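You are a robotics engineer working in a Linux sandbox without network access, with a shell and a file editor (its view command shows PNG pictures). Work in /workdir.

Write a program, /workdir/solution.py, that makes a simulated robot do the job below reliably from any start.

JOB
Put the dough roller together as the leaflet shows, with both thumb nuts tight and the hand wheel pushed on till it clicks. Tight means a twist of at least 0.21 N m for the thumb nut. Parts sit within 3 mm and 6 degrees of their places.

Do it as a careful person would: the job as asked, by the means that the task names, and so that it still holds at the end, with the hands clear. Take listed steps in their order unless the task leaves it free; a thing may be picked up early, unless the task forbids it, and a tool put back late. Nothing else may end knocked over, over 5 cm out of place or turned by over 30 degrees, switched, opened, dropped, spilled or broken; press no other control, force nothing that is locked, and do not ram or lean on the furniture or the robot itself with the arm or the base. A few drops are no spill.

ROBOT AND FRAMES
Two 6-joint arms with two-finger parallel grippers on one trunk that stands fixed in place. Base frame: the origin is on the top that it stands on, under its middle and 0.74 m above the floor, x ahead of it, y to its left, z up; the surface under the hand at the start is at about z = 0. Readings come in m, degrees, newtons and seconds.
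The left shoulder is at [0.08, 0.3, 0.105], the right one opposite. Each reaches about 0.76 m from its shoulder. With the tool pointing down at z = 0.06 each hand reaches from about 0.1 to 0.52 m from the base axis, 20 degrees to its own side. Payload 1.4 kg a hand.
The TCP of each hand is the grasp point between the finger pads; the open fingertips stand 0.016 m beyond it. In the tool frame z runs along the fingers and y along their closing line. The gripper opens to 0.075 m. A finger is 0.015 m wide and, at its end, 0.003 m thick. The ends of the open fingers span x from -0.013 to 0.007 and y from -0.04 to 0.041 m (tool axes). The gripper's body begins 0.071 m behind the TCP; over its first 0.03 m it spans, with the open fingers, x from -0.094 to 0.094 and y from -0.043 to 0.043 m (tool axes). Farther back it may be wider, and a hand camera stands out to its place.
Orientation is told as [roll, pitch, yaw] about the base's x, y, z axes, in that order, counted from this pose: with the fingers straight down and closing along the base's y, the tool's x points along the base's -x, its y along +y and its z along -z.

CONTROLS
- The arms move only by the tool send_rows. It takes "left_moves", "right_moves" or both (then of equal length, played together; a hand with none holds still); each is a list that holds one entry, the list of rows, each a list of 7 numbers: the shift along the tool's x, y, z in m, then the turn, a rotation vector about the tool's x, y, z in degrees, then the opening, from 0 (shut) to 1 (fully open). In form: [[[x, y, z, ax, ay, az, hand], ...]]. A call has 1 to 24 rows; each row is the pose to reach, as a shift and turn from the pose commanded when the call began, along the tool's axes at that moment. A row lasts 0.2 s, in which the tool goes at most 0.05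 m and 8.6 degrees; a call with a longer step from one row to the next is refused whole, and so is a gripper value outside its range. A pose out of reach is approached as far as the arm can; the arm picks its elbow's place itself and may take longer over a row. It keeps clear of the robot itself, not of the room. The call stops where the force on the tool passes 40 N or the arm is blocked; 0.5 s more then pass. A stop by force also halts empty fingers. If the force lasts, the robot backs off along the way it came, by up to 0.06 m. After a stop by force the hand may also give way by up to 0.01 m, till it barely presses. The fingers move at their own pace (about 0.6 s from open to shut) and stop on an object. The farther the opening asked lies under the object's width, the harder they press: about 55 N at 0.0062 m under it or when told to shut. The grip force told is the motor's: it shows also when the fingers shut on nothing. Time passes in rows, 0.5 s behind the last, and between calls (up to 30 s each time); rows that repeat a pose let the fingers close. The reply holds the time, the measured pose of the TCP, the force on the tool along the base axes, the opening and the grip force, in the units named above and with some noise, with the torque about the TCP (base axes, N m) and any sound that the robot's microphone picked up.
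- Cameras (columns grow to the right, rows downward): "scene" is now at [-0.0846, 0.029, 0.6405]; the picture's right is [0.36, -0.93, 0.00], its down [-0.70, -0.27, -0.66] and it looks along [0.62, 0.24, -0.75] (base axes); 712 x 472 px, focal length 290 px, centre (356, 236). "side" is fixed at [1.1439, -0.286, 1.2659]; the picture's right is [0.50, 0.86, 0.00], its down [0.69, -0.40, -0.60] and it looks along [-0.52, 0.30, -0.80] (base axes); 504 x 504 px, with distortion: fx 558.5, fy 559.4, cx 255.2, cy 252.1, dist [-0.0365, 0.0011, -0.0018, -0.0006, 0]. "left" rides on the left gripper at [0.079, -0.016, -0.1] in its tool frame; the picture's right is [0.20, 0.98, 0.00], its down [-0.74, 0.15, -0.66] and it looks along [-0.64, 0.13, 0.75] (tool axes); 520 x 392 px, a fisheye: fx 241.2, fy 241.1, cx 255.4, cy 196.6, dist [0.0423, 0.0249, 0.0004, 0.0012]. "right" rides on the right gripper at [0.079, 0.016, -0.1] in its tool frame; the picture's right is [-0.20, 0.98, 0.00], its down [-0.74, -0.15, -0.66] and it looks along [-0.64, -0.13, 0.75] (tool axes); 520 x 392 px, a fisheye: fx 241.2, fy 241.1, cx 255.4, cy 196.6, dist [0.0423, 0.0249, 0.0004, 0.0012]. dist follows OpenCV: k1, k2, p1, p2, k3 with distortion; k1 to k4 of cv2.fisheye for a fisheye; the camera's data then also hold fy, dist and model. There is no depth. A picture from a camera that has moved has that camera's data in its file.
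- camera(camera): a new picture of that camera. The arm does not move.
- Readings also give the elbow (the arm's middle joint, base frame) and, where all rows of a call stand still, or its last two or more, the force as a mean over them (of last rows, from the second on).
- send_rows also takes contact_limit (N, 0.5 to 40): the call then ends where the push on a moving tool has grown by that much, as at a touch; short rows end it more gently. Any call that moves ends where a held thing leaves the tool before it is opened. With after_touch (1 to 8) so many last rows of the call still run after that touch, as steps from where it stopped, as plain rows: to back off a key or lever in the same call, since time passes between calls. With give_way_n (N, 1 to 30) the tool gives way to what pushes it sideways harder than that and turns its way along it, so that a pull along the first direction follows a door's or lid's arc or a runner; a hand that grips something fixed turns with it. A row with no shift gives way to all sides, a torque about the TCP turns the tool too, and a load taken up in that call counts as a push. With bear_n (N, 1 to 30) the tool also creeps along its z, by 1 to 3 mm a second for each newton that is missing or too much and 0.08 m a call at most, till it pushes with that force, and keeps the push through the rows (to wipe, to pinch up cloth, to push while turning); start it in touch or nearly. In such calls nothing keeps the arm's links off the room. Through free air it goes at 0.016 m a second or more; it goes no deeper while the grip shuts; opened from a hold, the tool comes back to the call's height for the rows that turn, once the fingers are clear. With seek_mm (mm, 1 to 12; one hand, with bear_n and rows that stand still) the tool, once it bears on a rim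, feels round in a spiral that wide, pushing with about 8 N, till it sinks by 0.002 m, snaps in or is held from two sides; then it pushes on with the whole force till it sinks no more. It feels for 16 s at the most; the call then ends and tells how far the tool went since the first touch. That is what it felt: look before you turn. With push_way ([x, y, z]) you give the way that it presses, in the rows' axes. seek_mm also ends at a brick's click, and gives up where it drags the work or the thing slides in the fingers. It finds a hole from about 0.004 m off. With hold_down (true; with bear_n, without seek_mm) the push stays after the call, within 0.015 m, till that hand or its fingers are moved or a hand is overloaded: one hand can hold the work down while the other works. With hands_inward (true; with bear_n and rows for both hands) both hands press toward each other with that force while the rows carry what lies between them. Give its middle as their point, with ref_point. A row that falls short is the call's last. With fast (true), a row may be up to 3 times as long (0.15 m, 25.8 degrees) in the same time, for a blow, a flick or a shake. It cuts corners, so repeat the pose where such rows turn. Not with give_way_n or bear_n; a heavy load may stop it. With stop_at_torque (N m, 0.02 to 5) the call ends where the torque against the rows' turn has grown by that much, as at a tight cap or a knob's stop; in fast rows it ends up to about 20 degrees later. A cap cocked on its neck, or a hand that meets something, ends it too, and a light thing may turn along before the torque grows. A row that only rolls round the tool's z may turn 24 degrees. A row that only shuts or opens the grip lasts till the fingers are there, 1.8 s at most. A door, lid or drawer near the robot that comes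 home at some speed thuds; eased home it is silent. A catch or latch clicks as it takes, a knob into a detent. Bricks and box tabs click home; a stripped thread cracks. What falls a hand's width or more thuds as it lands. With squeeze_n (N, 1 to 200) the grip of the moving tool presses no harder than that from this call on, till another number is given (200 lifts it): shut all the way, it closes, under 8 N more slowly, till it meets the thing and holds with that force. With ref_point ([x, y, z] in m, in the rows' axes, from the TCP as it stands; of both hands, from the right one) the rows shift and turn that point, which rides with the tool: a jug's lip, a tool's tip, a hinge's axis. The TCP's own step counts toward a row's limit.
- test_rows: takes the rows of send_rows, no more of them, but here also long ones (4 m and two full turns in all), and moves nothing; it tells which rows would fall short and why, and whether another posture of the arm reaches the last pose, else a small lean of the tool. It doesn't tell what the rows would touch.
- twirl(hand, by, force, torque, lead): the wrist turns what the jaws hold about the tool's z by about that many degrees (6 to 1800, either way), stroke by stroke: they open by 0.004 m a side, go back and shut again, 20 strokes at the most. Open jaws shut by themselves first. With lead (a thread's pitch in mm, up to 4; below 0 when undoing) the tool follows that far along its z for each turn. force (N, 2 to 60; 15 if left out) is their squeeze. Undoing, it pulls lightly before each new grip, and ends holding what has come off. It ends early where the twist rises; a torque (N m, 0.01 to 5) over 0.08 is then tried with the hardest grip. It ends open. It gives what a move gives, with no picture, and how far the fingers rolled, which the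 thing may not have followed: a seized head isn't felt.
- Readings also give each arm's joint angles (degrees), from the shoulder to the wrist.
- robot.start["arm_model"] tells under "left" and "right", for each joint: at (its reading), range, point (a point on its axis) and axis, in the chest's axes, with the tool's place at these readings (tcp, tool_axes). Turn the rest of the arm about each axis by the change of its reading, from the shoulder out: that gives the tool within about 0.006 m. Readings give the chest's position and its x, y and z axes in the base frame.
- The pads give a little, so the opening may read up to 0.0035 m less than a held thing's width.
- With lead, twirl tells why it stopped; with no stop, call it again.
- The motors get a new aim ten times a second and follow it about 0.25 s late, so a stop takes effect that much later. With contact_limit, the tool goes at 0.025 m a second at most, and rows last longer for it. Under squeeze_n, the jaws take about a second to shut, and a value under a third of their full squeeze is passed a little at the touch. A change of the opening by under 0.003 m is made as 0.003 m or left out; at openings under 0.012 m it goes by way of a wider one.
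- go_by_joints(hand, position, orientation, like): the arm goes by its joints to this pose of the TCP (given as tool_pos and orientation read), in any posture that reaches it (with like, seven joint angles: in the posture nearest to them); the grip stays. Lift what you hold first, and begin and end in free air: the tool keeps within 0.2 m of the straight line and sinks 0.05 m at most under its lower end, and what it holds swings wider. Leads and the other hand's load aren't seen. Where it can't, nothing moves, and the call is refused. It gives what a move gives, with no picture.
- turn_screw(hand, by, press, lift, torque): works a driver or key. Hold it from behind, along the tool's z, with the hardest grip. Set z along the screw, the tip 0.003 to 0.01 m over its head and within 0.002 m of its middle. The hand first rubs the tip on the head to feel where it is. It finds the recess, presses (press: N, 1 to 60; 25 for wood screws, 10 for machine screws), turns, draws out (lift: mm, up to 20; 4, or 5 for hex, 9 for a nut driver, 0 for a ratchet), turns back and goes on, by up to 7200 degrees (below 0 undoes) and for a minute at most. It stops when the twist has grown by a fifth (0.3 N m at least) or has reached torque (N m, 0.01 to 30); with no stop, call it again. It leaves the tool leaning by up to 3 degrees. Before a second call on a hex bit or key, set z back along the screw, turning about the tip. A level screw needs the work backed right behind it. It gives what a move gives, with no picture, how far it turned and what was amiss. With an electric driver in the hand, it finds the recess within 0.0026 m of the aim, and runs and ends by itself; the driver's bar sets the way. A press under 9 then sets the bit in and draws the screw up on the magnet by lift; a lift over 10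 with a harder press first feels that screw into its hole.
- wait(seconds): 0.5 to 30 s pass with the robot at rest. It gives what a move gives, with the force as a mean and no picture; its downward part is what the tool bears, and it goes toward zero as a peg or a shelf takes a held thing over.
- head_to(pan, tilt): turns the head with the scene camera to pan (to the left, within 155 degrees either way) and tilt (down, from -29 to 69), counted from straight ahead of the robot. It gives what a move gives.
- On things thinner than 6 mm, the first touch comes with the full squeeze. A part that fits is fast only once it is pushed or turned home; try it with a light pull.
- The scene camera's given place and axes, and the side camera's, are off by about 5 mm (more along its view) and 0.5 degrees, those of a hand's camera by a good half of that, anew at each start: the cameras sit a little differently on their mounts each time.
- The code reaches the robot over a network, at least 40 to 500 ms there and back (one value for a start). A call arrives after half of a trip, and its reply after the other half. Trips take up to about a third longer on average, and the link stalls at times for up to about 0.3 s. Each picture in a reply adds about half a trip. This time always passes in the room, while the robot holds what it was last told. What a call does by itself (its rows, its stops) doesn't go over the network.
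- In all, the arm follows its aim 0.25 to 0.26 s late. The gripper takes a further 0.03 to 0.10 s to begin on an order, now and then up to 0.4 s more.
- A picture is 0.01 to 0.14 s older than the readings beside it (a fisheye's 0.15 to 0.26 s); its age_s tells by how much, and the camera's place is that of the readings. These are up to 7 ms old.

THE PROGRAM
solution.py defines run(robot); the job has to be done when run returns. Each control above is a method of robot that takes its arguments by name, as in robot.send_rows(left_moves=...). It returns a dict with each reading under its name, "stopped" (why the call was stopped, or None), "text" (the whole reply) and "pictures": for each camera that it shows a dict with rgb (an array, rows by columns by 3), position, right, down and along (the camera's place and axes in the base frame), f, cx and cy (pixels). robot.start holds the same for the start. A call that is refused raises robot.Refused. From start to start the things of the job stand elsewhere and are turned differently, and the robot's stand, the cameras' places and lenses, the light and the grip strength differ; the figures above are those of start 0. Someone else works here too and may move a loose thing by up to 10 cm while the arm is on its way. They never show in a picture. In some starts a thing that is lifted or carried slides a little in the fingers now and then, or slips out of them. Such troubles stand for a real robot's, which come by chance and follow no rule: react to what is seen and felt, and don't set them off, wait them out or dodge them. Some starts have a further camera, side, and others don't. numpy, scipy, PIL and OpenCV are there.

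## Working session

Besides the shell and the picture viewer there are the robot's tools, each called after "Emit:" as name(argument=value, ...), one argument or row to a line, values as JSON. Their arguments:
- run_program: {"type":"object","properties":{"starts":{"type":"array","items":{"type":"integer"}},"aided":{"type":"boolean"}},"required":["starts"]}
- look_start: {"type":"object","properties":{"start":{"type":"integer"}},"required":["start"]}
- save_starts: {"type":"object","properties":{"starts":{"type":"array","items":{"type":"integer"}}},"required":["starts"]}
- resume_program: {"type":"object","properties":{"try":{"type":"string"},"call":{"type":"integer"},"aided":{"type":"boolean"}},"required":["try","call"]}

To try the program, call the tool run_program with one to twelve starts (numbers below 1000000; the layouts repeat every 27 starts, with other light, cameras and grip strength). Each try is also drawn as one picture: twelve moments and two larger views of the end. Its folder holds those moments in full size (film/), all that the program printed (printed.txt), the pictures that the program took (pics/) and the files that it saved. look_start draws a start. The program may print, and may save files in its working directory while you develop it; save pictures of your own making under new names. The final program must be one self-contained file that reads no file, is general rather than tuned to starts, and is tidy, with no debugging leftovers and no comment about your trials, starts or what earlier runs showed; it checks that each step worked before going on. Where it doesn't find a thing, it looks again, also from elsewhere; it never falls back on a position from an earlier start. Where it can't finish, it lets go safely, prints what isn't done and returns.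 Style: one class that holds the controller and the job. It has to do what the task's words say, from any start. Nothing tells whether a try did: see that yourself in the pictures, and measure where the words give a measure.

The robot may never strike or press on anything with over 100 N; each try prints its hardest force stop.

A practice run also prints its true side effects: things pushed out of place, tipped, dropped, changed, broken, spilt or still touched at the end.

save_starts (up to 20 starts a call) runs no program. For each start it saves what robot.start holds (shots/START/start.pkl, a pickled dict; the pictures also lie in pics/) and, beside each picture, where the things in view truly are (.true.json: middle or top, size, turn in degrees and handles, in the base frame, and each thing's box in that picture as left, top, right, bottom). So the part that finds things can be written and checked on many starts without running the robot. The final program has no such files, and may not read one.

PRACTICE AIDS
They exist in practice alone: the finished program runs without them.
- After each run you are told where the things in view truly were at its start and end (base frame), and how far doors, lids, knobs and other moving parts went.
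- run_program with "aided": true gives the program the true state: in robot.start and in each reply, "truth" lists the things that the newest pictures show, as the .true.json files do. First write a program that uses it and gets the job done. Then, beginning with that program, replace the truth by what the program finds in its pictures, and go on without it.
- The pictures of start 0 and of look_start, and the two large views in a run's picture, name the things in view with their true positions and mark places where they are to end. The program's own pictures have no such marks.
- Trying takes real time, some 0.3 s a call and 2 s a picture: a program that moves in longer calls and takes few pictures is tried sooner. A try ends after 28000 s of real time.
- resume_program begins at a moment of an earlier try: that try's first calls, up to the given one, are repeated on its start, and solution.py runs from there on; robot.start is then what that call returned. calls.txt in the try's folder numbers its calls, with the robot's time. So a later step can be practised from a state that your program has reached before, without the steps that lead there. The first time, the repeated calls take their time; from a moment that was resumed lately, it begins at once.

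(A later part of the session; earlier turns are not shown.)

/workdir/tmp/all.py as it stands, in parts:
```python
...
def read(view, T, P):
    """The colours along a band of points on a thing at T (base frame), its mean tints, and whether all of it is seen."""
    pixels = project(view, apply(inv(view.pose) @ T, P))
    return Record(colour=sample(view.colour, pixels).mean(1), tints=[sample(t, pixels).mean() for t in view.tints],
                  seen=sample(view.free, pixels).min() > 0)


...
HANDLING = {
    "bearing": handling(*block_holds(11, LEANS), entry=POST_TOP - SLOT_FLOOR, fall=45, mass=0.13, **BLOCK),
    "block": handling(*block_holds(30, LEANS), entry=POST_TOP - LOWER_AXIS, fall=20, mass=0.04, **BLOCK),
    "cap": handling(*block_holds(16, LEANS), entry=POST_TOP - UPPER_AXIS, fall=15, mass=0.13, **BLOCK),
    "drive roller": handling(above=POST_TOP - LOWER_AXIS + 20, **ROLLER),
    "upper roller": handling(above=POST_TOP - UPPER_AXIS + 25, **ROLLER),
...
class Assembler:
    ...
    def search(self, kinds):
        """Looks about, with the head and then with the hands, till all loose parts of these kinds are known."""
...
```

```bash
cd /workdir && cat > tmp/b7.py <<'EOF'
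exec(open('dev/lib.py').read())
import re
print({k:round(h.entry*1e3,1) for k,h in HANDLING.items()})
for f in sorted(glob.glob('runs/03[2-8]_start*/log.txt')+glob.glob('runs/04[5-9]*/log.txt')):
    L=open(f).read().splitlines();kind='';out=[]
    for i,l in enumerate(L):
        if '=====' in l: kind=re.search('===== (.*?) \[',l)[1]
        m=re.search(r'(let_down False at|wiggle from) \[(.*?)\]',l)
        if m and kind!='wheel':
            a=np.array(m[2].split(),float);h=HANDLING[kind];d=np.hypot(a[0],a[1])
            if a[2]<h.entry*1e3-3.5 and (d>3 or 'False' in m[1]): print(f.split('/')[1],l.split()[0],kind,m[1],a,'entry %.1f'%(h.entry*1e3))
EOF
python3 tmp/b7.py 2>/dev/null; for s in 135 136 138; do echo $s; grep "=====\|let_down [TF]\|put False" runs/045_start$s/log.txt | grep -B1 -A1 "False" | cut -c1-110; done
```

```text
{'bearing': 88.1, 'block': 68.1, 'cap': 20.8, 'drive roller': 9.0, 'upper roller': 9.0, 'bridge': 23.1, 'nut': 15.0, 'plate': 11.2, 'wheel': 18.0}
032_start54 127 block wiggle from [-6.82 -0.74  7.61 -0.17  1.71  0.02] entry 68.1
032_start55 233 cap let_down False at [ 0.31  0.37  5.83  0.64 -1.49  0.29] entry 20.8
032_start55 248 cap let_down False at [-0.48  0.53  6.09  0.46 -1.17  0.7 ] entry 20.8
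032_start56 231 block wiggle from [-10.39  -2.74  10.25  -1.07   3.06   1.1 ] entry 68.1
032_start59 269 bridge let_down False at [ 0.03 -0.38 11.92  0.51 -1.61 -0.31] entry 23.1
032_start59 285 bridge let_down False at [ 0.28 -0.65 13.56 -0.19 -1.74 -0.08] entry 23.1
032_start66 163 block wiggle from [-7.74 -1.01  8.77  0.08  1.69  2.74] entry 68.1
032_start66 374 bridge let_down False at [ 0.7  -0.02 15.17 -0.   -1.69 -0.09] entry 23.1
032_start67 178 block wiggle from [-5.66  2.45  2.43  1.3   8.19  2.8 ] entry 68.1
032_start67 333 bridge let_down False at [-1.32  1.05  8.46  0.07 -0.09  0.21] entry 23.1
032_start73 208 block wiggle from [-2.23  4.64 -0.85  2.8   3.35  3.75] entry 68.1
033_start63 373 bridge let_down False at [-2.88 -6.54 16.57  1.19 -1.05 -1.29] entry 23.1
033_start63 386 bridge let_down False at [-1.09 -7.4  18.65  1.91 -0.37 -0.71] entry 23.1
033_start65 178 block wiggle from [ 3.03  0.16 38.77  1.77 -3.14 -0.74] entry 68.1
033_start65 677 plate let_down False at [ 1.29 -5.06  5.19 -1.36 -0.53 -0.32] entry 11.2
033_start65 690 plate let_down False at [ 1.   -5.33  4.51 -1.3  -0.14 -0.22] entry 11.2
033_start65 710 plate let_down False at [ 1.51 -5.86  3.73 -0.15 -0.65 -0.15] entry 11.2
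033_start65 719 plate let_down False at [ 1.1  -6.18  5.63 -2.26 -0.72 -0.37] entry 11.2
033_start70 161 block wiggle from [-6.33  1.31  4.91 -0.09  3.78  2.83] entry 68.1
033_start71 149 block wiggle from [-5.5   2.45  4.73  0.19  2.97  5.16] entry 68.1
033_start75 452 nut wiggle from [ -3.65 -11.01  10.02  -1.    -1.99  -0.32] entry 15.0
033_start75 455 nut let_down False at [ -3.03 -11.05  10.01  -0.41  -0.49  -0.82] entry 15.0
033_start75 717 plate let_down False at [ 0.09  5.06  4.03  0.93 -0.88 -0.23] entry 11.2
033_start75 753 plate let_down False at [ 0.33  5.61  4.    1.01 -1.25 -0.13] entry 11.2
033_start76 712 plate let_down False at [ 0.89 -4.81  0.6  -0.79 -0.24 -0.07] entry 11.2
033_start76 748 plate let_down False at [ 0.57 -4.55  5.12 -0.44 -1.09 -0.19] entry 11.2
036_start82 573 bridge let_down False at [-0.98  0.05  6.97 -0.24  1.04  1.64] entry 23.1
036_start83 164 block wiggle from [-5.01 -0.94  7.95 -0.35  1.4   0.18] entry 68.1
036_start84 38 bearing wiggle from [-4.8   0.22 22.46 -0.66  3.08  1.09] entry 88.1
036_start86 194 block wiggle from [ 4.03  1.61 14.36  0.58 -1.59  0.89] entry 68.1
036_start86 238 block wiggle from [-5.15 -0.15  2.86 -2.44  6.87  2.92] entry 68.1
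036_start86 1239 cap wiggle from [ 3.99  1.4  17.15  0.33  3.83 -0.27] entry 20.8
037_start100 174 bearing wiggle from [ 2.55 -4.08 76.38 -3.35 -3.25 -0.86] entry 88.1
037_start100 177 bearing let_down False at [ 1.55 -3.47 75.8  -1.01 -1.27 -0.8 ] entry 88.1
037_start100 529 bridge wiggle from [ 4.08  6.23 15.42 -0.34  1.16  0.05] entry 23.1
037_start100 532 bridge let_down False at [ 5.14  5.41  8.75  1.16 -0.87 -0.42] entry 23.1
037_start100 554 bridge let_down False at [ 2.99  7.39 13.05  1.19 -0.61  0.03] entry 23.1
037_start100 570 bridge wiggle from [ 4.82  5.8   8.78 -1.22  0.96  0.02] entry 23.1
037_start100 573 bridge let_down False at [ 4.99  6.46  5.35  1.24 -0.43 -0.03] entry 23.1
037_start104 123 block wiggle from [-5.15  0.88 14.63  0.03  0.97  2.4 ] entry 68.1
037_start106 756 plate wiggle from [-0.66 -4.89 -0.07  0.7   1.72  0.2 ] entry 11.2
037_start107 154 block wiggle from [-5.18  0.99  4.47 -0.01  1.86 -0.44] entry 68.1
037_start91 132 block wiggle from [-5.24 -0.47  5.65 -0.53  1.63  0.1 ] entry 68.1
037_start96 116 block wiggle from [-6.6   0.32 10.37  0.13  1.74  0.44] entry 68.1
038_start108 129 block wiggle from [-4.31 -0.96 11.79 -0.52  0.95 -0.7 ] entry 68.1
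038_start110 148 block wiggle from [-4.51  0.59  8.74 -1.06  3.44  4.39] entry 68.1
038_start111 157 block wiggle from [-5.25  0.69  7.51  0.02  1.51  3.68] entry 68.1
038_start112 121 block wiggle from [-6.55 -0.64  5.53 -0.75  3.16  0.63] entry 68.1
038_start113 94 bearing wiggle from [16.98 36.13 76.75  1.83 -1.78  0.83] entry 88.1
038_start113 98 bearing let_down False at [18.09 38.95 83.51  3.05 -2.03  0.63] entry 88.1
038_start117 304 bridge let_down False at [-0.12 -6.49 16.73  1.85 -0.26 -1.8 ] entry 23.1
038_start122 88 bearing wiggle from [ 3.62 -0.89 77.32  3.39 -8.41 -2.9 ] entry 88.1
038_start122 148 block wiggle from [-4.92  0.01  6.9   0.01  1.02  0.81] entry 68.1
038_start131 133 block wiggle from [ 3.47  0.65 44.39  0.35 -1.18  0.79] entry 68.1
038_start131 171 block wiggle from [-4.45  1.97 -0.18 -0.25  2.48  5.2 ] entry 68.1
038_start133 759 plate wiggle from [ 0.01 -4.02  2.53  0.63  1.22  0.17] entry 11.2
045_start135 42 bearing wiggle from [-4.6  -0.05 19.85 -0.68  1.44 -0.12] entry 88.1
045_start135 145 block wiggle from [-6.3  -0.57  8.57 -0.69  2.66  0.  ] entry 68.1
045_start135 216 upper roller wiggle from [ 0.76 -4.52  4.65  2.6   1.2   0.18] entry 9.0
045_start135 219 upper roller let_down False at [ 0.06 -6.53  4.84  2.62 -0.36  0.41] entry 9.0
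045_start136 285 cap let_down False at [-1.08 -0.61  7.57 -0.37 -1.19  0.23] entry 20.8
045_start136 296 cap let_down False at [-1.35 -0.03  7.37  0.1  -1.14  0.13] entry 20.8
045_start136 307 cap let_down False at [-1.54  0.15  7.45  0.24 -1.17  0.21] entry 20.8
045_start136 318 cap let_down False at [-1.39  0.06  7.5   0.12 -1.38 -0.22] entry 20.8
045_start137 187 block wiggle from [-6.49 -1.73 11.9  -0.35  1.76 -0.33] entry 68.1
045_start138 672 plate wiggle from [ 1.05 -5.2  -0.91  0.13  1.32 -0.17] entry 11.2
045_start138 675 plate let_down False at [ 1.41 -4.5  -0.6  -0.01 -0.82 -0.05] entry 11.2
045_start138 703 plate wiggle from [ 1.16 -5.   -0.23  0.34  2.32  0.1 ] entry 11.2
045_start138 706 plate let_down False at [ 1.5  -4.51 -0.05 -0.36 -1.    0.05] entry 11.2
045_start138 720 plate let_down False at [ 1.38 -4.66  1.53 -1.11 -0.66 -0.32] entry 11.2
045_start138 732 plate let_down False at [ 1.15 -4.65  1.3  -0.84 -0.23 -0.28] entry 11.2
045_start139 357 bridge let_down False at [-1.47  0.49 10.28  3.38  0.67  0.21] entry 23.1
045_start140 188 block wiggle from [ 3.34  0.14 49.11  2.22 -1.68 -0.73] entry 68.1
045_start143 383 bridge let_down False at [-1.91  0.32 12.45 -1.92  0.33  0.52] entry 23.1
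045_start143 865 plate let_down False at [ 0.6   4.85  4.23  0.49 -0.34 -0.31] entry 11.2
045_start143 874 plate let_down False at [ 1.3   5.42  2.47  0.62 -0.45  0.03] entry 11.2
045_start143 895 plate let_down False at [ 0.94  5.11  3.7   0.45 -0.76 -0.02] entry 11.2
045_start143 913 plate let_down False at [ 0.51  4.52  3.92  1.65 -0.2  -0.02] entry 11.2
045_start143 922 plate let_down False at [ 0.3   4.23  3.36  0.34 -0.63 -0.24] entry 11.2
045_start154 241 block wiggle from [ 6.66 -1.4   1.95 -3.4  -4.05 -2.97] entry 68.1
135
 196 ===== upper roller [  0.    0.  117.3] clock 444.6 real 898
 219     let_down False at [ 0.06 -6.53  4.84  2.62 -0.36  0.41] F [-1. -0. -4.] w 43.6
 241     let_down False at [ 0.47 -4.   16.11 -1.4  -2.27 -0.08] F [-3. -1. -1.] w 43.4
 263     let_down False at [ 0.77 -3.69 16.43 -1.44 -1.85 -0.07] F [-5. -2. -0.] w 43.4
 285     let_down False at [ 1.18 -3.9  14.59 -0.58 -1.92 -0.01] F [-5. -2. -3.] w 43.4
 307     let_down False at [ 1.64 -4.3  22.77 -0.87 -2.25 -0.11] F [-3. -1.  4.] w 43.4
 317   put False
 347     let_down True at [ 0.06  1.46  0.29 -0.05 -0.37  0.09] F [ 4. -1. -1.] w 43.3
136
 240 ===== cap [  0.  116.  117.3] clock 585.0 real 1071
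 268     let_down False at [ 2.82  0.41 20.53  0.18 -1.96 -0.1 ] F [-1.  0.  1.] w 25.3
 285     let_down False at [-1.08 -0.61  7.57 -0.37 -1.19  0.23] F [-1. -1.  2.] w 25.3
 296     let_down False at [-1.35 -0.03  7.37  0.1  -1.14  0.13] F [-1.  0.  2.] w 25.1
 307     let_down False at [-1.54  0.15  7.45  0.24 -1.17  0.21] F [-1.  0.  2.] w 25.1
 318     let_down False at [-1.39  0.06  7.5   0.12 -1.38 -0.22] F [-2. -0.  1.] w 25.1
 327   put False
 352     let_down True at [ 0.45  0.74  6.25 -0.16 -3.48  0.43] F [ 0. -2. -2.] w 25.1
--
 428 ===== nut [ 28.2 116.  146.2] clock 1027.8 real 2398
 453     let_down False at [ 2.28 -1.33 16.77  0.02 -2.25 -0.34] F [-2.  1.  2.] w 30.1
 459     let_down True at [-1.2   0.48  7.43  0.22 -1.19  0.15] F [-3.  1.  1.] w 30.1
138
 266 ===== bridge [  0.    0.  138.1] clock 637.8 real 1226
 291     let_down False at [ 0.3  -2.65 29.7   4.5  -0.52  0.75] F [1. 1. 0.] w 21.9
 318     let_down True at [-0.65  2.14  0.7  -0.21 -0.38 -0.01] F [ 2.  2. -3.] w 21.9
--
 656 ===== plate [67.9  0.  77.8] clock 1571.0 real 3229
 675     let_down False at [ 1.41 -4.5  -0.6  -0.01 -0.82 -0.05] F [-1.  0.  2.] w 53.6
 689     let_down False at [ 0.56 -1.35  9.76  0.57 -1.15  0.4 ] F [3. 0. 4.] w 53.6
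 706     let_down False at [ 1.5  -4.51 -0.05 -0.36 -1.    0.05] F [-4. -0. -1.] w 53.6
 720     let_down False at [ 1.38 -4.66  1.53 -1.11 -0.66 -0.32] F [-2. -0. -3.] w 53.6
 732     let_down False at [ 1.15 -4.65  1.3  -0.84 -0.23 -0.28] F [ 4. -0. -1.] w 53.6
 742   put False
 859     let_down True at [-0.32  0.98  0.03 -0.05  1.22 -0.09] F [-7.  1. -4.] w 53.6
 864 ===== plate [-67.9   0.   77.8] clock 2135.2 real 4406
 893     let_down False at [ 1.3   2.81  9.6   0.35 -2.94 -1.45] F [-2.  0.  5.] w 54.5
 904     let_down True at [ 0.68 -2.02  2.99  1.14 -1.06 -0.15] F [-2.  0.  0.] w 54.1
```

```bash
cd /workdir && ls src dev && wc -l src/* && cat src/h_work*
```

```text
dev:
arm0.py
ba.py
base.py
build.py
crop.py
crop2.py
drops.py
e1.py
e2.py
e3.py
e4.py
ed.py
fake.py
harness.py
jd.py
lib.py
log.sh
mframe.py
mont.py
mparts.py
mscene.py
probe2.py
probe3.py
replay.py
s_drop.py
s_flip.py
set027.py
top.py
vis.py

src:
a_geom.py
b_shape.py
c_models.py
d_vision.py
e_hand.py
f_control.py
g_job.py
h_work.py
   155 src/a_geom.py
   143 src/b_shape.py
   103 src/c_models.py
   397 src/d_vision.py
   157 src/e_hand.py
   338 src/f_control.py
   321 src/g_job.py
   463 src/h_work.py
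  2077 total

    # ------------------------------------------------------------ taking a part and putting it down

    def approach(self, arm, thing, tool):
        """Looks at a loose part once more from close by, and brings the tool to this pose in the part's frame."""
        if not self.travel(arm, self.posture(arm, shift(HOVER * Z) @ thing.pose @ tool)) or not self.confirm(arm, thing):
            return False
        target = thing.pose @ tool
        if not np.isfinite(self.merit(arm, target[None], arm.opening, thing, 0.002)[0]):
            return False
        for height, slack in ((0.02, 8), (0, 2)):
            if self.glide(arm, shift(height * Z) @ target):
                self.trim(arm, shift(height * Z) @ target, TIP, variance(2.5, 2.5, slack, 1.5, 1.5, 2), 2)
        if norm(apply(self.tool(arm), TIP) - apply(target, TIP)) < 0.007:
            return True
        self.rise(arm, HOVER)
        return False

    def pick(self, plan):
        """Takes a part. False if the hand didn't get to it."""
        arm, thing = plan.arm, plan.thing
        arm.opening = plan.gape
        arm.failed.append(thing.pose @ plan.tool)
        if not self.approach(arm, thing, plan.tool):
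            return False
        self.set_fingers(arm, 0)
        if abs(arm.width - plan.width) > GRIP_PLAY:
            self.set_fingers(arm, max(arm.width + 0.008, plan.gape))
            self.rise(arm, HOVER)
            self.lose(thing)
            return False
        if not thing.fallen:
            if thing.kind in STANDS and thing.home is None:
                self.fixtures.append((SHAPES[STANDS[thing.kind]], thing.pose))
            thing.home = thing.pose
        thing.grip = inv(plan.grasp @ twist(gap(np.eye(4), inv(thing.pose @ plan.tool) @ self.tool(arm)) * [1, 0, 1, 0, 1, 0]))
        arm.held, thing.width = thing, plan.width
        self.rise(arm, HOVER)
        arm.failed.pop()
        return True

    def shove(self, thing, reach):
        """Slides a part that is hard to reach to a better place. False if that is harder still."""
        merit, arm, gape, start, end = max(self.shoves(thing), key=lambda way: way[0], default=[-np.inf] * 5)
        if merit <= reach - 1:
            return False
        arm.opening = gape
        arm.failed.append(thing.pose @ start)
        if self.approach(arm, thing, start):
            self.set_fingers(arm, NARROW)
            self.glide(arm, thing.pose @ end, 0.2, free=False)
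            self.set_fingers(arm, gape)
            self.rise(arm, 0.06)
            self.forget(thing)
            thing.pose = thing.pose @ end @ inv(start)
        return True

    def let_go(self, arm, meant, way=Z):
        """Opens the fingers a little, turns the tool as it was meant to stand, and draws it off the part."""
        thing, arm.held = arm.held, None
        thing.pose, thing.fallen = self.tool(arm) @ thing.grip, True
        self.relax(arm)
        self.set_fingers(arm, thing.width + 0.007)
        if norm(gap(self.tool(arm), meant)[3:]) > rad(3):
            self.glide(arm, pose(meant[:3, :3], apply(self.tool(arm), TIP) + 0.002 * way) @ shift(-TIP), free=False)
        self.rise(arm, 0.05, unit(way - meant[:3, 1] * (way @ meant[:3, 1])))

    def put_down(self, arm, place):
        """Sets the held part down at this place, or elsewhere on the table if there is none or it doesn't suit the arm."""
        thing, wanted = arm.held, [] if place is None else [place]
        places = np.array([*wanted, *self.stops(thing, HEADINGS @ lie_of(thing))[0]]).reshape(-1, 4, 4)
        merit = self.merit(arm, shift([[0 * Z], [0.04 * Z]]) @ places @ inv(thing.grip), thing.width + 0.007, thing, 0.005).min(0)
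        merit[len(wanted):] -= 10 + 3 * norm((places[len(wanted):] - self.tool(arm))[:, :3, 3], axis=1)
        for place in places[np.argsort(-merit)[:min(3, np.isfinite(merit).sum())]]:
            if self.travel(arm, self.posture(arm, shift(0.03 * Z) @ place @ inv(thing.grip))):
                break
            arm.failed.append(place @ inv(thing.grip))
        else:
            raise RuntimeError(f"the {thing.kind} couldn't be put down")
        self.sight_held(arm, self.look(arm))
        tool = place @ inv(thing.grip)
        lowest = -min(0.008, room_below(self.balls(arm, self.posture(arm, tool), thing.width)) + 0.004)
        for height in (0.02, 0):
            self.glide(arm, shift((lowest + height) * Z) @ tool, 0.2, free=height > 0)
        self.let_go(arm, self.tool(arm))
        thing.pose, thing.fallen = shift((thing.pose - place)[:3, 3] * [1, 1, 0]) @ place, False

    # ------------------------------------------------------------ putting a part in

    def tool_at(self, arm, seat, height):
        """Where the tool is when its part is that far from a seat."""
        return self.frame @ shift(height * HANDLING[arm.held.kind].way) @ seat @ inv(arm.held.grip)

    def offset(self, kind, seat, T):
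        """How far a part at T (in the frame) is from a seat along its way in, and beside that way, at its worse end."""
        how = HANDLING[kind]
        d = apply(T, how.ends) - apply(seat, how.ends)
        return (d @ how.way).max(), norm(np.cross(d, how.way), axis=1).max()

    def held_offset(self, arm, seat):
        return self.offset(arm.held.kind, seat, inv(self.frame) @ self.tool(arm) @ arm.held.grip)

    def swung(self, arm, q, height):
        """A posture raised by the shoulder alone, which leaves all other joints where friction holds them."""
        return q + LIFT * height / (self.motion(arm, (self.tool(arm, q) @ arm.held.grip)[:3, 3], q)[2] @ LIFT)

    def locate(self, arm):
        """Finds the held part and the frame in one picture."""
        view = self.look(arm)
        self.sight_held(arm, view)
        self.sight_frame(arm, view)

    def line_up(self, arm, seat):
        """Brings the held part right before where it engages, by sight."""
        how = HANDLING[arm.held.kind]
        for _ in range(4):
            self.locate(arm)
            entry = self.posture(arm, self.tool_at(arm, seat, how.entry))
            if entry[2] < LOW[2] + 0.01 or np.abs(entry - np.clip(entry, LOW, HIGH)).max() > rad(1):
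                return False
            hover = self.tool(arm, self.swung(arm, entry, 0.006)) if how.way[2] else self.tool_at(arm, seat, how.entry + 0.005)
            if self.held_offset(arm, seat)[0] > how.entry + 0.017:
                self.glide(arm, hover)
            elif not self.trim(arm, hover, arm.held.grip[:3, 3], how.tolerance):
                break
        return self.held_offset(arm, seat)[1] < 0.009

    def wiggle(self, arm, seat, height):
        """Moves the held part round in a growing spiral, turning it to and fro, while it is pushed toward this height."""
        how, grip = HANDLING[arm.held.kind], arm.held.grip
        angle = np.linspace(0, 8 * np.pi, 41)[:, None]
        size = np.minimum(0.3 + angle / 28, (8 * np.pi - angle) / 3)
        round_about = 0.0065 * size * (np.cos(angle) * X + np.sin(angle) * np.cross(how.way, X))
        parts = shift(round_about + height * how.way) @ seat @ pose(rot(rad(1.5) * size * np.sin(0.62 * angle) * Z))
        self.follow(arm, self.posture(arm, self.frame @ parts @ inv(grip)), free=False)

    def work_in(self, arm, seat, depth):
        """Whether the held part has come this near to its seat. If it hasn't, it is wiggled."""
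        how = HANDLING[arm.held.kind]
        for wiggled in (False, True):
            self.locate(arm)
            height, beside = self.held_offset(arm, seat)
            engaged = height < depth and beside < 2.5 * how.vague
            if wiggled or engaged:
                return engaged
            self.wiggle(arm, seat, min(height, how.entry) - 0.009)

    def let_down(self, arm, seat):
        """Moves the held part in with a light push. False if it doesn't go in."""
        how = HANDLING[arm.held.kind]
        depth = how.entry - 0.014 - self.held_offset(arm, seat)[0]
        if how.way[2]:
            self.follow(arm, [self.swung(arm, arm.q, depth)], 0.15, free=False)
        else:
            self.glide(arm, shift(depth * self.frame[:3, :3] @ how.way) @ self.tool(arm), 0.15, free=False)
        if not self.work_in(arm, seat, how.entry - 0.0035):
            return False
        fall = how.loose + self.release(arm, arm.held, seat[None], inv(arm.held.grip)[None], arm.held.width)[0][0]
        if how.loose or self.held_offset(arm, seat)[0] < fall + 0.002:
            return True
        self.glide(arm, self.tool_at(arm, seat, fall if fall else -0.005), 0.2, free=False)
        return self.work_in(arm, seat, 1.3 * fall + 0.005) or self.held_offset(arm, seat)[0] < how.entry - 0.015

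    def put_in(self, arm, seat):
        """Puts the held part into its seat, or else back where it came from. True if it was let go in the seat."""
        how = HANDLING[arm.held.kind]
        if self.travel(arm, self.posture(arm, self.tool_at(arm, seat, how.above))):
            for across, along in ((0, 0), (-1, 0), (1, 0), (0, 1), (0, -1)):
                if not self.line_up(arm, shift(how.vague * (across * X + along * np.cross(how.way, X))) @ seat):
                    break
                if self.let_down(arm, seat):
                    self.let_go(arm, self.tool_at(arm, seat, 0), Z if how.way[2] else -self.tool(arm)[:3, 2])
                    self.set_fingers(arm, FULL_OPENING)
                    return True
                self.glide(arm, self.tool_at(arm, seat, how.entry + 0.008))
            self.rise(arm, 0.03, self.frame[:3, :3] @ how.way)
        arm.failed.append(self.tool_at(arm, seat, how.above - 0.01))
        self.put_down(arm, arm.held.home)
        return False

    def inspect(self, arm, thing, seat, heights, enough=0.5):
        """Seeks a part at about these heights over its seat. Gives its pose in the frame, or None."""
        view = self.look(arm)
        self.sight_frame(arm, view)
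        shape, way, others = SEATED[thing.kind], HANDLING[thing.kind].way, self.screens(arm, view, thing.pose)
        spread = variance(*(0.8 + 2.2 * np.abs(way @ seat[:3, :3])), 2, 2, 1)
        fits = [fit(view, shape, inv(view.pose) @ self.frame @ shift(h * way) @ seat, spread, others) for h in heights]
        found = max(fits, key=lambda f: f.quality + 0.1 * (f is fits[0]))
        enough = max(enough, showing_through(view, shape, found.pose, (self.built, self.frame)))
        return inv(self.frame) @ view.pose @ found.pose if found.quality > enough and found.support > 15 else None

    def check(self, arm, thing, seat, enough):
        """Whether a part is seen well enough to rest where it should. If it sticks on its way there, it is pushed home."""
        how, T = HANDLING[thing.kind], None
        seat = planar(*seat[:2, 3], yaw_of(seat), seat[2, 3]) if how.way[2] else seat
        for count in range(4):
            T = self.inspect(self.look_at(thing) if count else arm, thing, seat, np.arange(how.loose, how.entry + 0.006, 0.006), enough)
            if T is None:
                continue
            thing.pose, (height, beside) = self.frame @ T, self.offset(thing.kind, seat, T)
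            if height < how.loose + 0.004 and beside < 0.004:
                thing.pose = self.frame @ shift((T - seat)[:3, 3] * [1, 1, 0]) @ seat
                self.fitted.append(thing)
                self.forget(thing)
                return True
            if count in (1, 2) and beside < 0.004:
                shape, end = SHAPES[thing.kind], max(how.ends, key=lambda end: T[:3, :3] @ end @ how.way)
                face = 0.009 if thing.kind == "wheel" else (shape.centre + shape.extent)[2]
                self.push(thing, apply(T, 0.55 * end) + face * how.way, [8, 14])
        if T is None:
            self.forget(thing)
        return False

    # ------------------------------------------------------------ the nuts and the wheel

    def stroke(self, arm, nut):
        """The longest clockwise run of grasps round a nut that the arm can follow."""
        best, score = [], -np.inf
        for lean in range(0, 51, 5):
            grasps = holds([NUT_RIM], np.arange(270, -270, -STROKE_STEP), [lean], 0)[0]
            tools = shift([[0 * Z], [0.012 * Z]]) @ nut.pose @ grasps
            fine = (self.ease(arm, tools) > -0.3).all(0)
            if fine.any():
                fine[fine] = (self.room(arm, self.posture(arm, tools[:, fine]), 0.046, nut) > TOUCH).all(0)
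            for run in np.split(np.arange(len(fine)), np.flatnonzero(np.diff(fine)) + 1):
                run = run[max(len(run) - 25, 0) // 2:][:25]
                if fine[run[0]] and len(run) - lean / 8 > score:
                    best, score = grasps[run], len(run) - lean / 8
        return best

    def tighten(self, arm, path):
        """Turns a nut in small steps with the full grip, till it resists enough. Gives the twist that it took."""
        self.set_fingers(arm, 0)
        twists = []
        for before, q in zip(path, path[1:]):
            self.play(arm, [self.rest(arm, q) + np.clip((q - before) / rad(0.05), -1, 1) * PLAY] * 2)
            twists.append(self.reply[arm.name + "_torque"][2] - WRIST_DRAG)
            if min(twists[-2:]) > TWIST or self.blocked:
                break
        return max(twists)

    def screw(self, nut, seat):
        """Runs a nut down stroke by stroke, with a light grip that slips once it is seated, and then tightens it."""
        self.begin_afresh()
        nut.pose = self.frame @ seat
        arm, grasps = max(((arm, self.stroke(arm, nut)) for arm in self.arms),
                          key=lambda way: len(way[1]) - 100 * norm((nut.pose[:3, 3] - arm_base(way[0].side))[:2]))
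        if len(grasps) < 4:
            raise RuntimeError("there is no room to turn a nut")
        height, arm.opening = HANDLING["nut"].loose, 0.048
        self.travel(arm, self.posture(arm, nut.pose @ shift(0.04 * Z) @ grasps[0]))
        self.sight_frame(arm, self.look(arm))
        self.glide(arm, self.frame @ seat @ shift(height * Z) @ grasps[0])
        for count in range(20 + 600 // len(grasps)):
            T = self.inspect(arm, nut, seat, height + np.array([0, -0.002, 0.002]))
            before, height = height, height - 0.0003 if T is None else (T - seat)[2, 3]
            stud = self.frame @ seat @ shift((height - 0.001) * Z)
            self.trim(arm, stud @ grasps[0], TIP, variance(2, 2, 2.5, 2, 2, 5), 1)
            if height < 0.002 and before - height < 1e-5 * len(grasps) or height < -0.002:
                tools = stud @ turned(Z, np.arange(0, -STROKE_STEP * min(len(grasps) - 1, 8), -1.5)) @ grasps[0]
                twist = self.tighten(arm, self.posture(arm, tools))
            else:
                self.set_fingers(arm, 0.029)
                self.follow(arm, self.posture(arm, stud @ grasps[::-2][::-1]), free=False, relax=False)
                twist = 0
            self.relax(arm)
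            self.set_fingers(arm, 0.048)
            if twist > TWIST:
                self.rise(arm, 0.05)
                return
            path = self.posture(arm, stud @ grasps[::2])
            self.follow(arm, path[np.abs(path - arm.q).max(1).argmin()::-1])
        raise RuntimeError("a nut didn't get tight")

    def press(self, arm, force):
        """Pushes with the fingertips for a moment, by laying the aim beyond them."""
        bend = self.bend(arm, arm.q, force, apply(self.tool(arm), TIP))
        self.play(arm, [self.rest(arm, arm.q) + bend + np.clip(bend, -0.7 * PLAY, 0.7 * PLAY)] * 4, 0.3)
        self.play(arm, [self.rest(arm, arm.q)] * 2, 0.5)

    def push(self, thing, point, forces):
        """Pushes a part along its way in, with the fingertips on either side of a point (in the frame), till it clicks."""
        way, slants = HANDLING[thing.kind].way, range(-40, 41, 10)
        R = rot(np.cross(Z, way) * np.pi / 2) @ Rotation.from_euler("XYZ", list(product(slants, slants, range(0, 360, 30))), True).as_matrix() @ DOWN
        tools = pose(R, point - R @ [0.001, 0, 0.016])
        merit = [np.minimum(self.merit(arm, self.frame @ shift(0.004 * way) @ tools, 0.022, None), self.merit(arm, self.frame @ shift(0.05 * way) @ tools, 0.022, None))
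                 - 30 * (1 + R[:, :, 2] @ way) for arm in self.arms]
        if not np.isfinite(np.max(merit)):
            return
        k, n = np.unravel_index(np.argmax(merit), np.shape(merit))
        arm, (away, near, nearer, beyond) = self.arms[k], self.frame @ shift(np.outer([0.05, 0.03, 0.02, -0.005], way)) @ tools[n]
        arm.opening = 0.022
        arm.failed.append(beyond)
        if self.travel(arm, self.posture(arm, away)):
            for tool in (near, nearer):
                self.sight_frame(arm, self.look(arm))
                self.glide(arm, tool)
                self.trim(arm, tool, TIP, variance(*(1.5 + 1.5 * np.abs(way)), 3, 3, 3))
            self.glide(arm, beyond, 0.15, free=False)
            for force in forces:
                if not self.snapped:
                    self.press(arm, -force * self.frame[:3, :3] @ way)
            self.rise(arm, 0.05, self.frame[:3, :3] @ way)

    def push_on(self, wheel, seat):
        """Pushes the wheel along its shaft till it clicks."""
        for _ in range(6):
            if not self.snapped:
                self.push(wheel, seat[:3, 3] - 0.009 * Y, range(8, 37, 4))
        if not self.snapped:
            raise RuntimeError("the wheel didn't click")

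    # ------------------------------------------------------------ the job

    def find_frame(self, picture):
        view = self.scene_view(picture)
        for found in spot(view, "frame", np.array([0.38, 0.12]), 0.25, 2)[:1]:
            if found.quality > 0.65:
                self.frame = planar(*found.pose[:2, 3], wrap(yaw_of(found.pose), np.pi))
                self.fixtures = [(SHAPES["frame"], self.frame), (SHAPES["mast"], np.eye(4))]

    def get_ready(self):
        """Finds the frame, learns where the hands' cameras sit, and seeks the parts."""
        pictures = self.robot.start["pictures"]
        self.find_frame(pictures["scene"])
        for pan in (0, 40, -30):
            if self.frame is None:
                self.find_frame(self.look_round(pan, 50))
        if self.frame is None:
            raise RuntimeError("the roller's frame wasn't found")
        for arm in self.arms:
            arm.mount = find_mount(view_of(pictures[arm.name]), arm.side, arm.width)
            self.sight_frame(arm, self.hand_view(arm, pictures[arm.name]))
            self.anchor(arm)
            self.follow(arm, self.route(arm, self.parked(arm, np.degrees(arm.q[0]) * arm.side)), pause=1)
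        self.search([kind for kind, _ in STEPS])
        on_table = [T[:2, 3] for shape, T in self.obstacles() if shape is not SHAPES["tin"]] + [arm_base(side)[:2] for side in (1, -1)]
        self.places = PLACES[Delaunay(on_table).find_simplex(PLACES[:, :2]) >= 0]

    def on_frame(self, thing):
        return thing.fallen and (np.abs((inv(self.frame) @ thing.pose)[:2, 3]) < [0.14, 0.18]).all()

    def loose(self, kind):
        """The loose parts that will do as this kind, each in that kind's frame; those that lie best come first."""
        things = [t for t in self.things if t.kind == kind or {t.kind, kind} == set(BUSHES)]
        for thing in things:
            if thing.kind != kind or kind in ("block", "plate") and thing.pose[2, 2] < -0.5:
                thing.kind, thing.pose = kind, thing.pose @ FLIPS[kind]
        ranks = [round(t.pose[2, 2] - 0.3) + 3 * self.on_frame(t) for t in things]
        return [thing for thing, rank in zip(things, ranks) if rank == max(ranks)]

    def candidates(self, kind):
        """The parts to choose from. They are sought if none is known, and looked at from close by if in doubt."""
        searches = 0
        for _ in range(20):
            things = self.loose(kind)
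            upright = bool(things) and things[0].pose[2, 2] > 0.8
            doubtful = [t for t in (things if upright else self.things) if t.kind == kind and not t.sure]
            if doubtful:
                if not self.confirm(self.look_at(doubtful[0]), doubtful[0]):
                    self.hunt(doubtful[0])
            elif not upright and self.missing(family_of(kind)) > 0 and searches < 3:
                self.search(family_of(kind))
                searches += 1
                if searches == 2:
                    self.upset.add(family_of(kind))
                    self.mistaken = []
            else:
                break
        if not self.loose(kind):
            raise RuntimeError(f"no {kind} was found")
        return self.loose(kind)

    def choose(self, kind, seat):
        """The best next move toward getting a part into a seat."""
        things = self.candidates(kind)
        if things[0].pose[2, 2] > 0.8 or kind not in BLOCKS:
            gives = [self.giving(arm, things[0], seat) for arm in self.arms]
            plans = [self.plan(thing, HANDLING[kind], gives) for thing in things]
        else:
            plans = [self.moving(thing, True) for thing in things]
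        plan = max(plans, key=lambda plan: (plan.merit, plan.reach))
        return plan.reach < -2.5 and self.clearing(plan.thing, plan.reach) or plan

    def carry_out(self, plan):
        """True if the plan's part is in its seat afterwards."""
        arm, thing, up = plan.arm, plan.thing, plan.thing.pose[2, :3]
        hard = plan.reach < (-2.5 if thing.kind in ("plate", "bridge") else -4.5)
        if hard and thing.kind not in STANDS and thing.pose[2, 3] < 0.05 and self.shove(thing, plan.reach):
            return False
        if not np.isfinite(plan.merit):
            self.distrust(thing)
            return False
        if not self.pick(plan):
            return False
        if plan.last:
            return self.put_in(arm, plan.goal) and self.check(arm, thing, plan.goal, 0.55)
        self.put_down(arm, plan.goal)
        thing.sure = thing.pose[2, :3] @ up > 0.9
        return False

    def begin_afresh(self):
        self.snapped = False
        for arm in self.arms:
            arm.failed, arm.looked = [], []

    def recover(self, lost, seat):
        """Seeks a part that was lost. Gives it if it has fallen into its seat."""
        place = self.frame @ seat
        self.hunt(lost)
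        if self.missing(family_of(lost.kind)) > 0 and norm((lost.pose - place)[:2, 3]) < 0.05:
            lost.pose, lost.fallen = place, True
            self.things.append(lost)
        for thing in self.loose(lost.kind):
            if norm((thing.pose - place)[:2, 3]) < 0.006 and thing.pose[2, 2] > 0.95 and self.check(self.look_at(thing), thing, seat, 0.65):
                return thing

    def fit_part(self, kind, seat):
        """Gets a part of this kind into a seat, trying anew after whatever goes amiss."""
        self.begin_afresh()
        for _ in range(20):
            plan, known = self.choose(kind, seat), len(self.things)
            try:
                if self.carry_out(plan):
                    return plan.thing
            except InterruptedError:
                self.rise(plan.arm, 0.02)
            thing = len(self.things) < known and self.recover(plan.thing, seat)
            if thing:
                return thing
        raise RuntimeError(f"the {kind} couldn't be put in")

    def withdraw(self):
        """Puts back what is still held, and takes the hands clear."""
        troubles = InterruptedError, RuntimeError, self.robot.Refused
        for arm in sorted(self.arms, key=lambda arm: not arm.held):
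            with suppress(*troubles):
                if arm.held:
                    self.put_down(arm, arm.held.home)
            with suppress(*troubles):
                self.travel(arm, self.parked(arm))

    def work(self):
        undone = [(kind, seat) for kind, seats in STEPS for seat in seats]
        try:
            self.get_ready()
            while undone:
                kind, seat = undone[0]
                thing = self.fit_part(kind, seat)
                if kind == "nut":
                    self.screw(thing, seat)
                elif kind == "wheel":
                    self.push_on(thing, seat)
                self.built = joined(self.built, SHAPES[kind], (inv(self.frame) @ thing.pose)[:3, 3])
                undone.pop(0)
        except (RuntimeError, self.robot.Refused) as trouble:
            print(f"Stopped: {trouble}. Not done: {', '.join(kind for kind, _ in undone)}.")
        if self.frame is not None:
            self.withdraw()


def run(robot):
    Assembler(robot).work()
```

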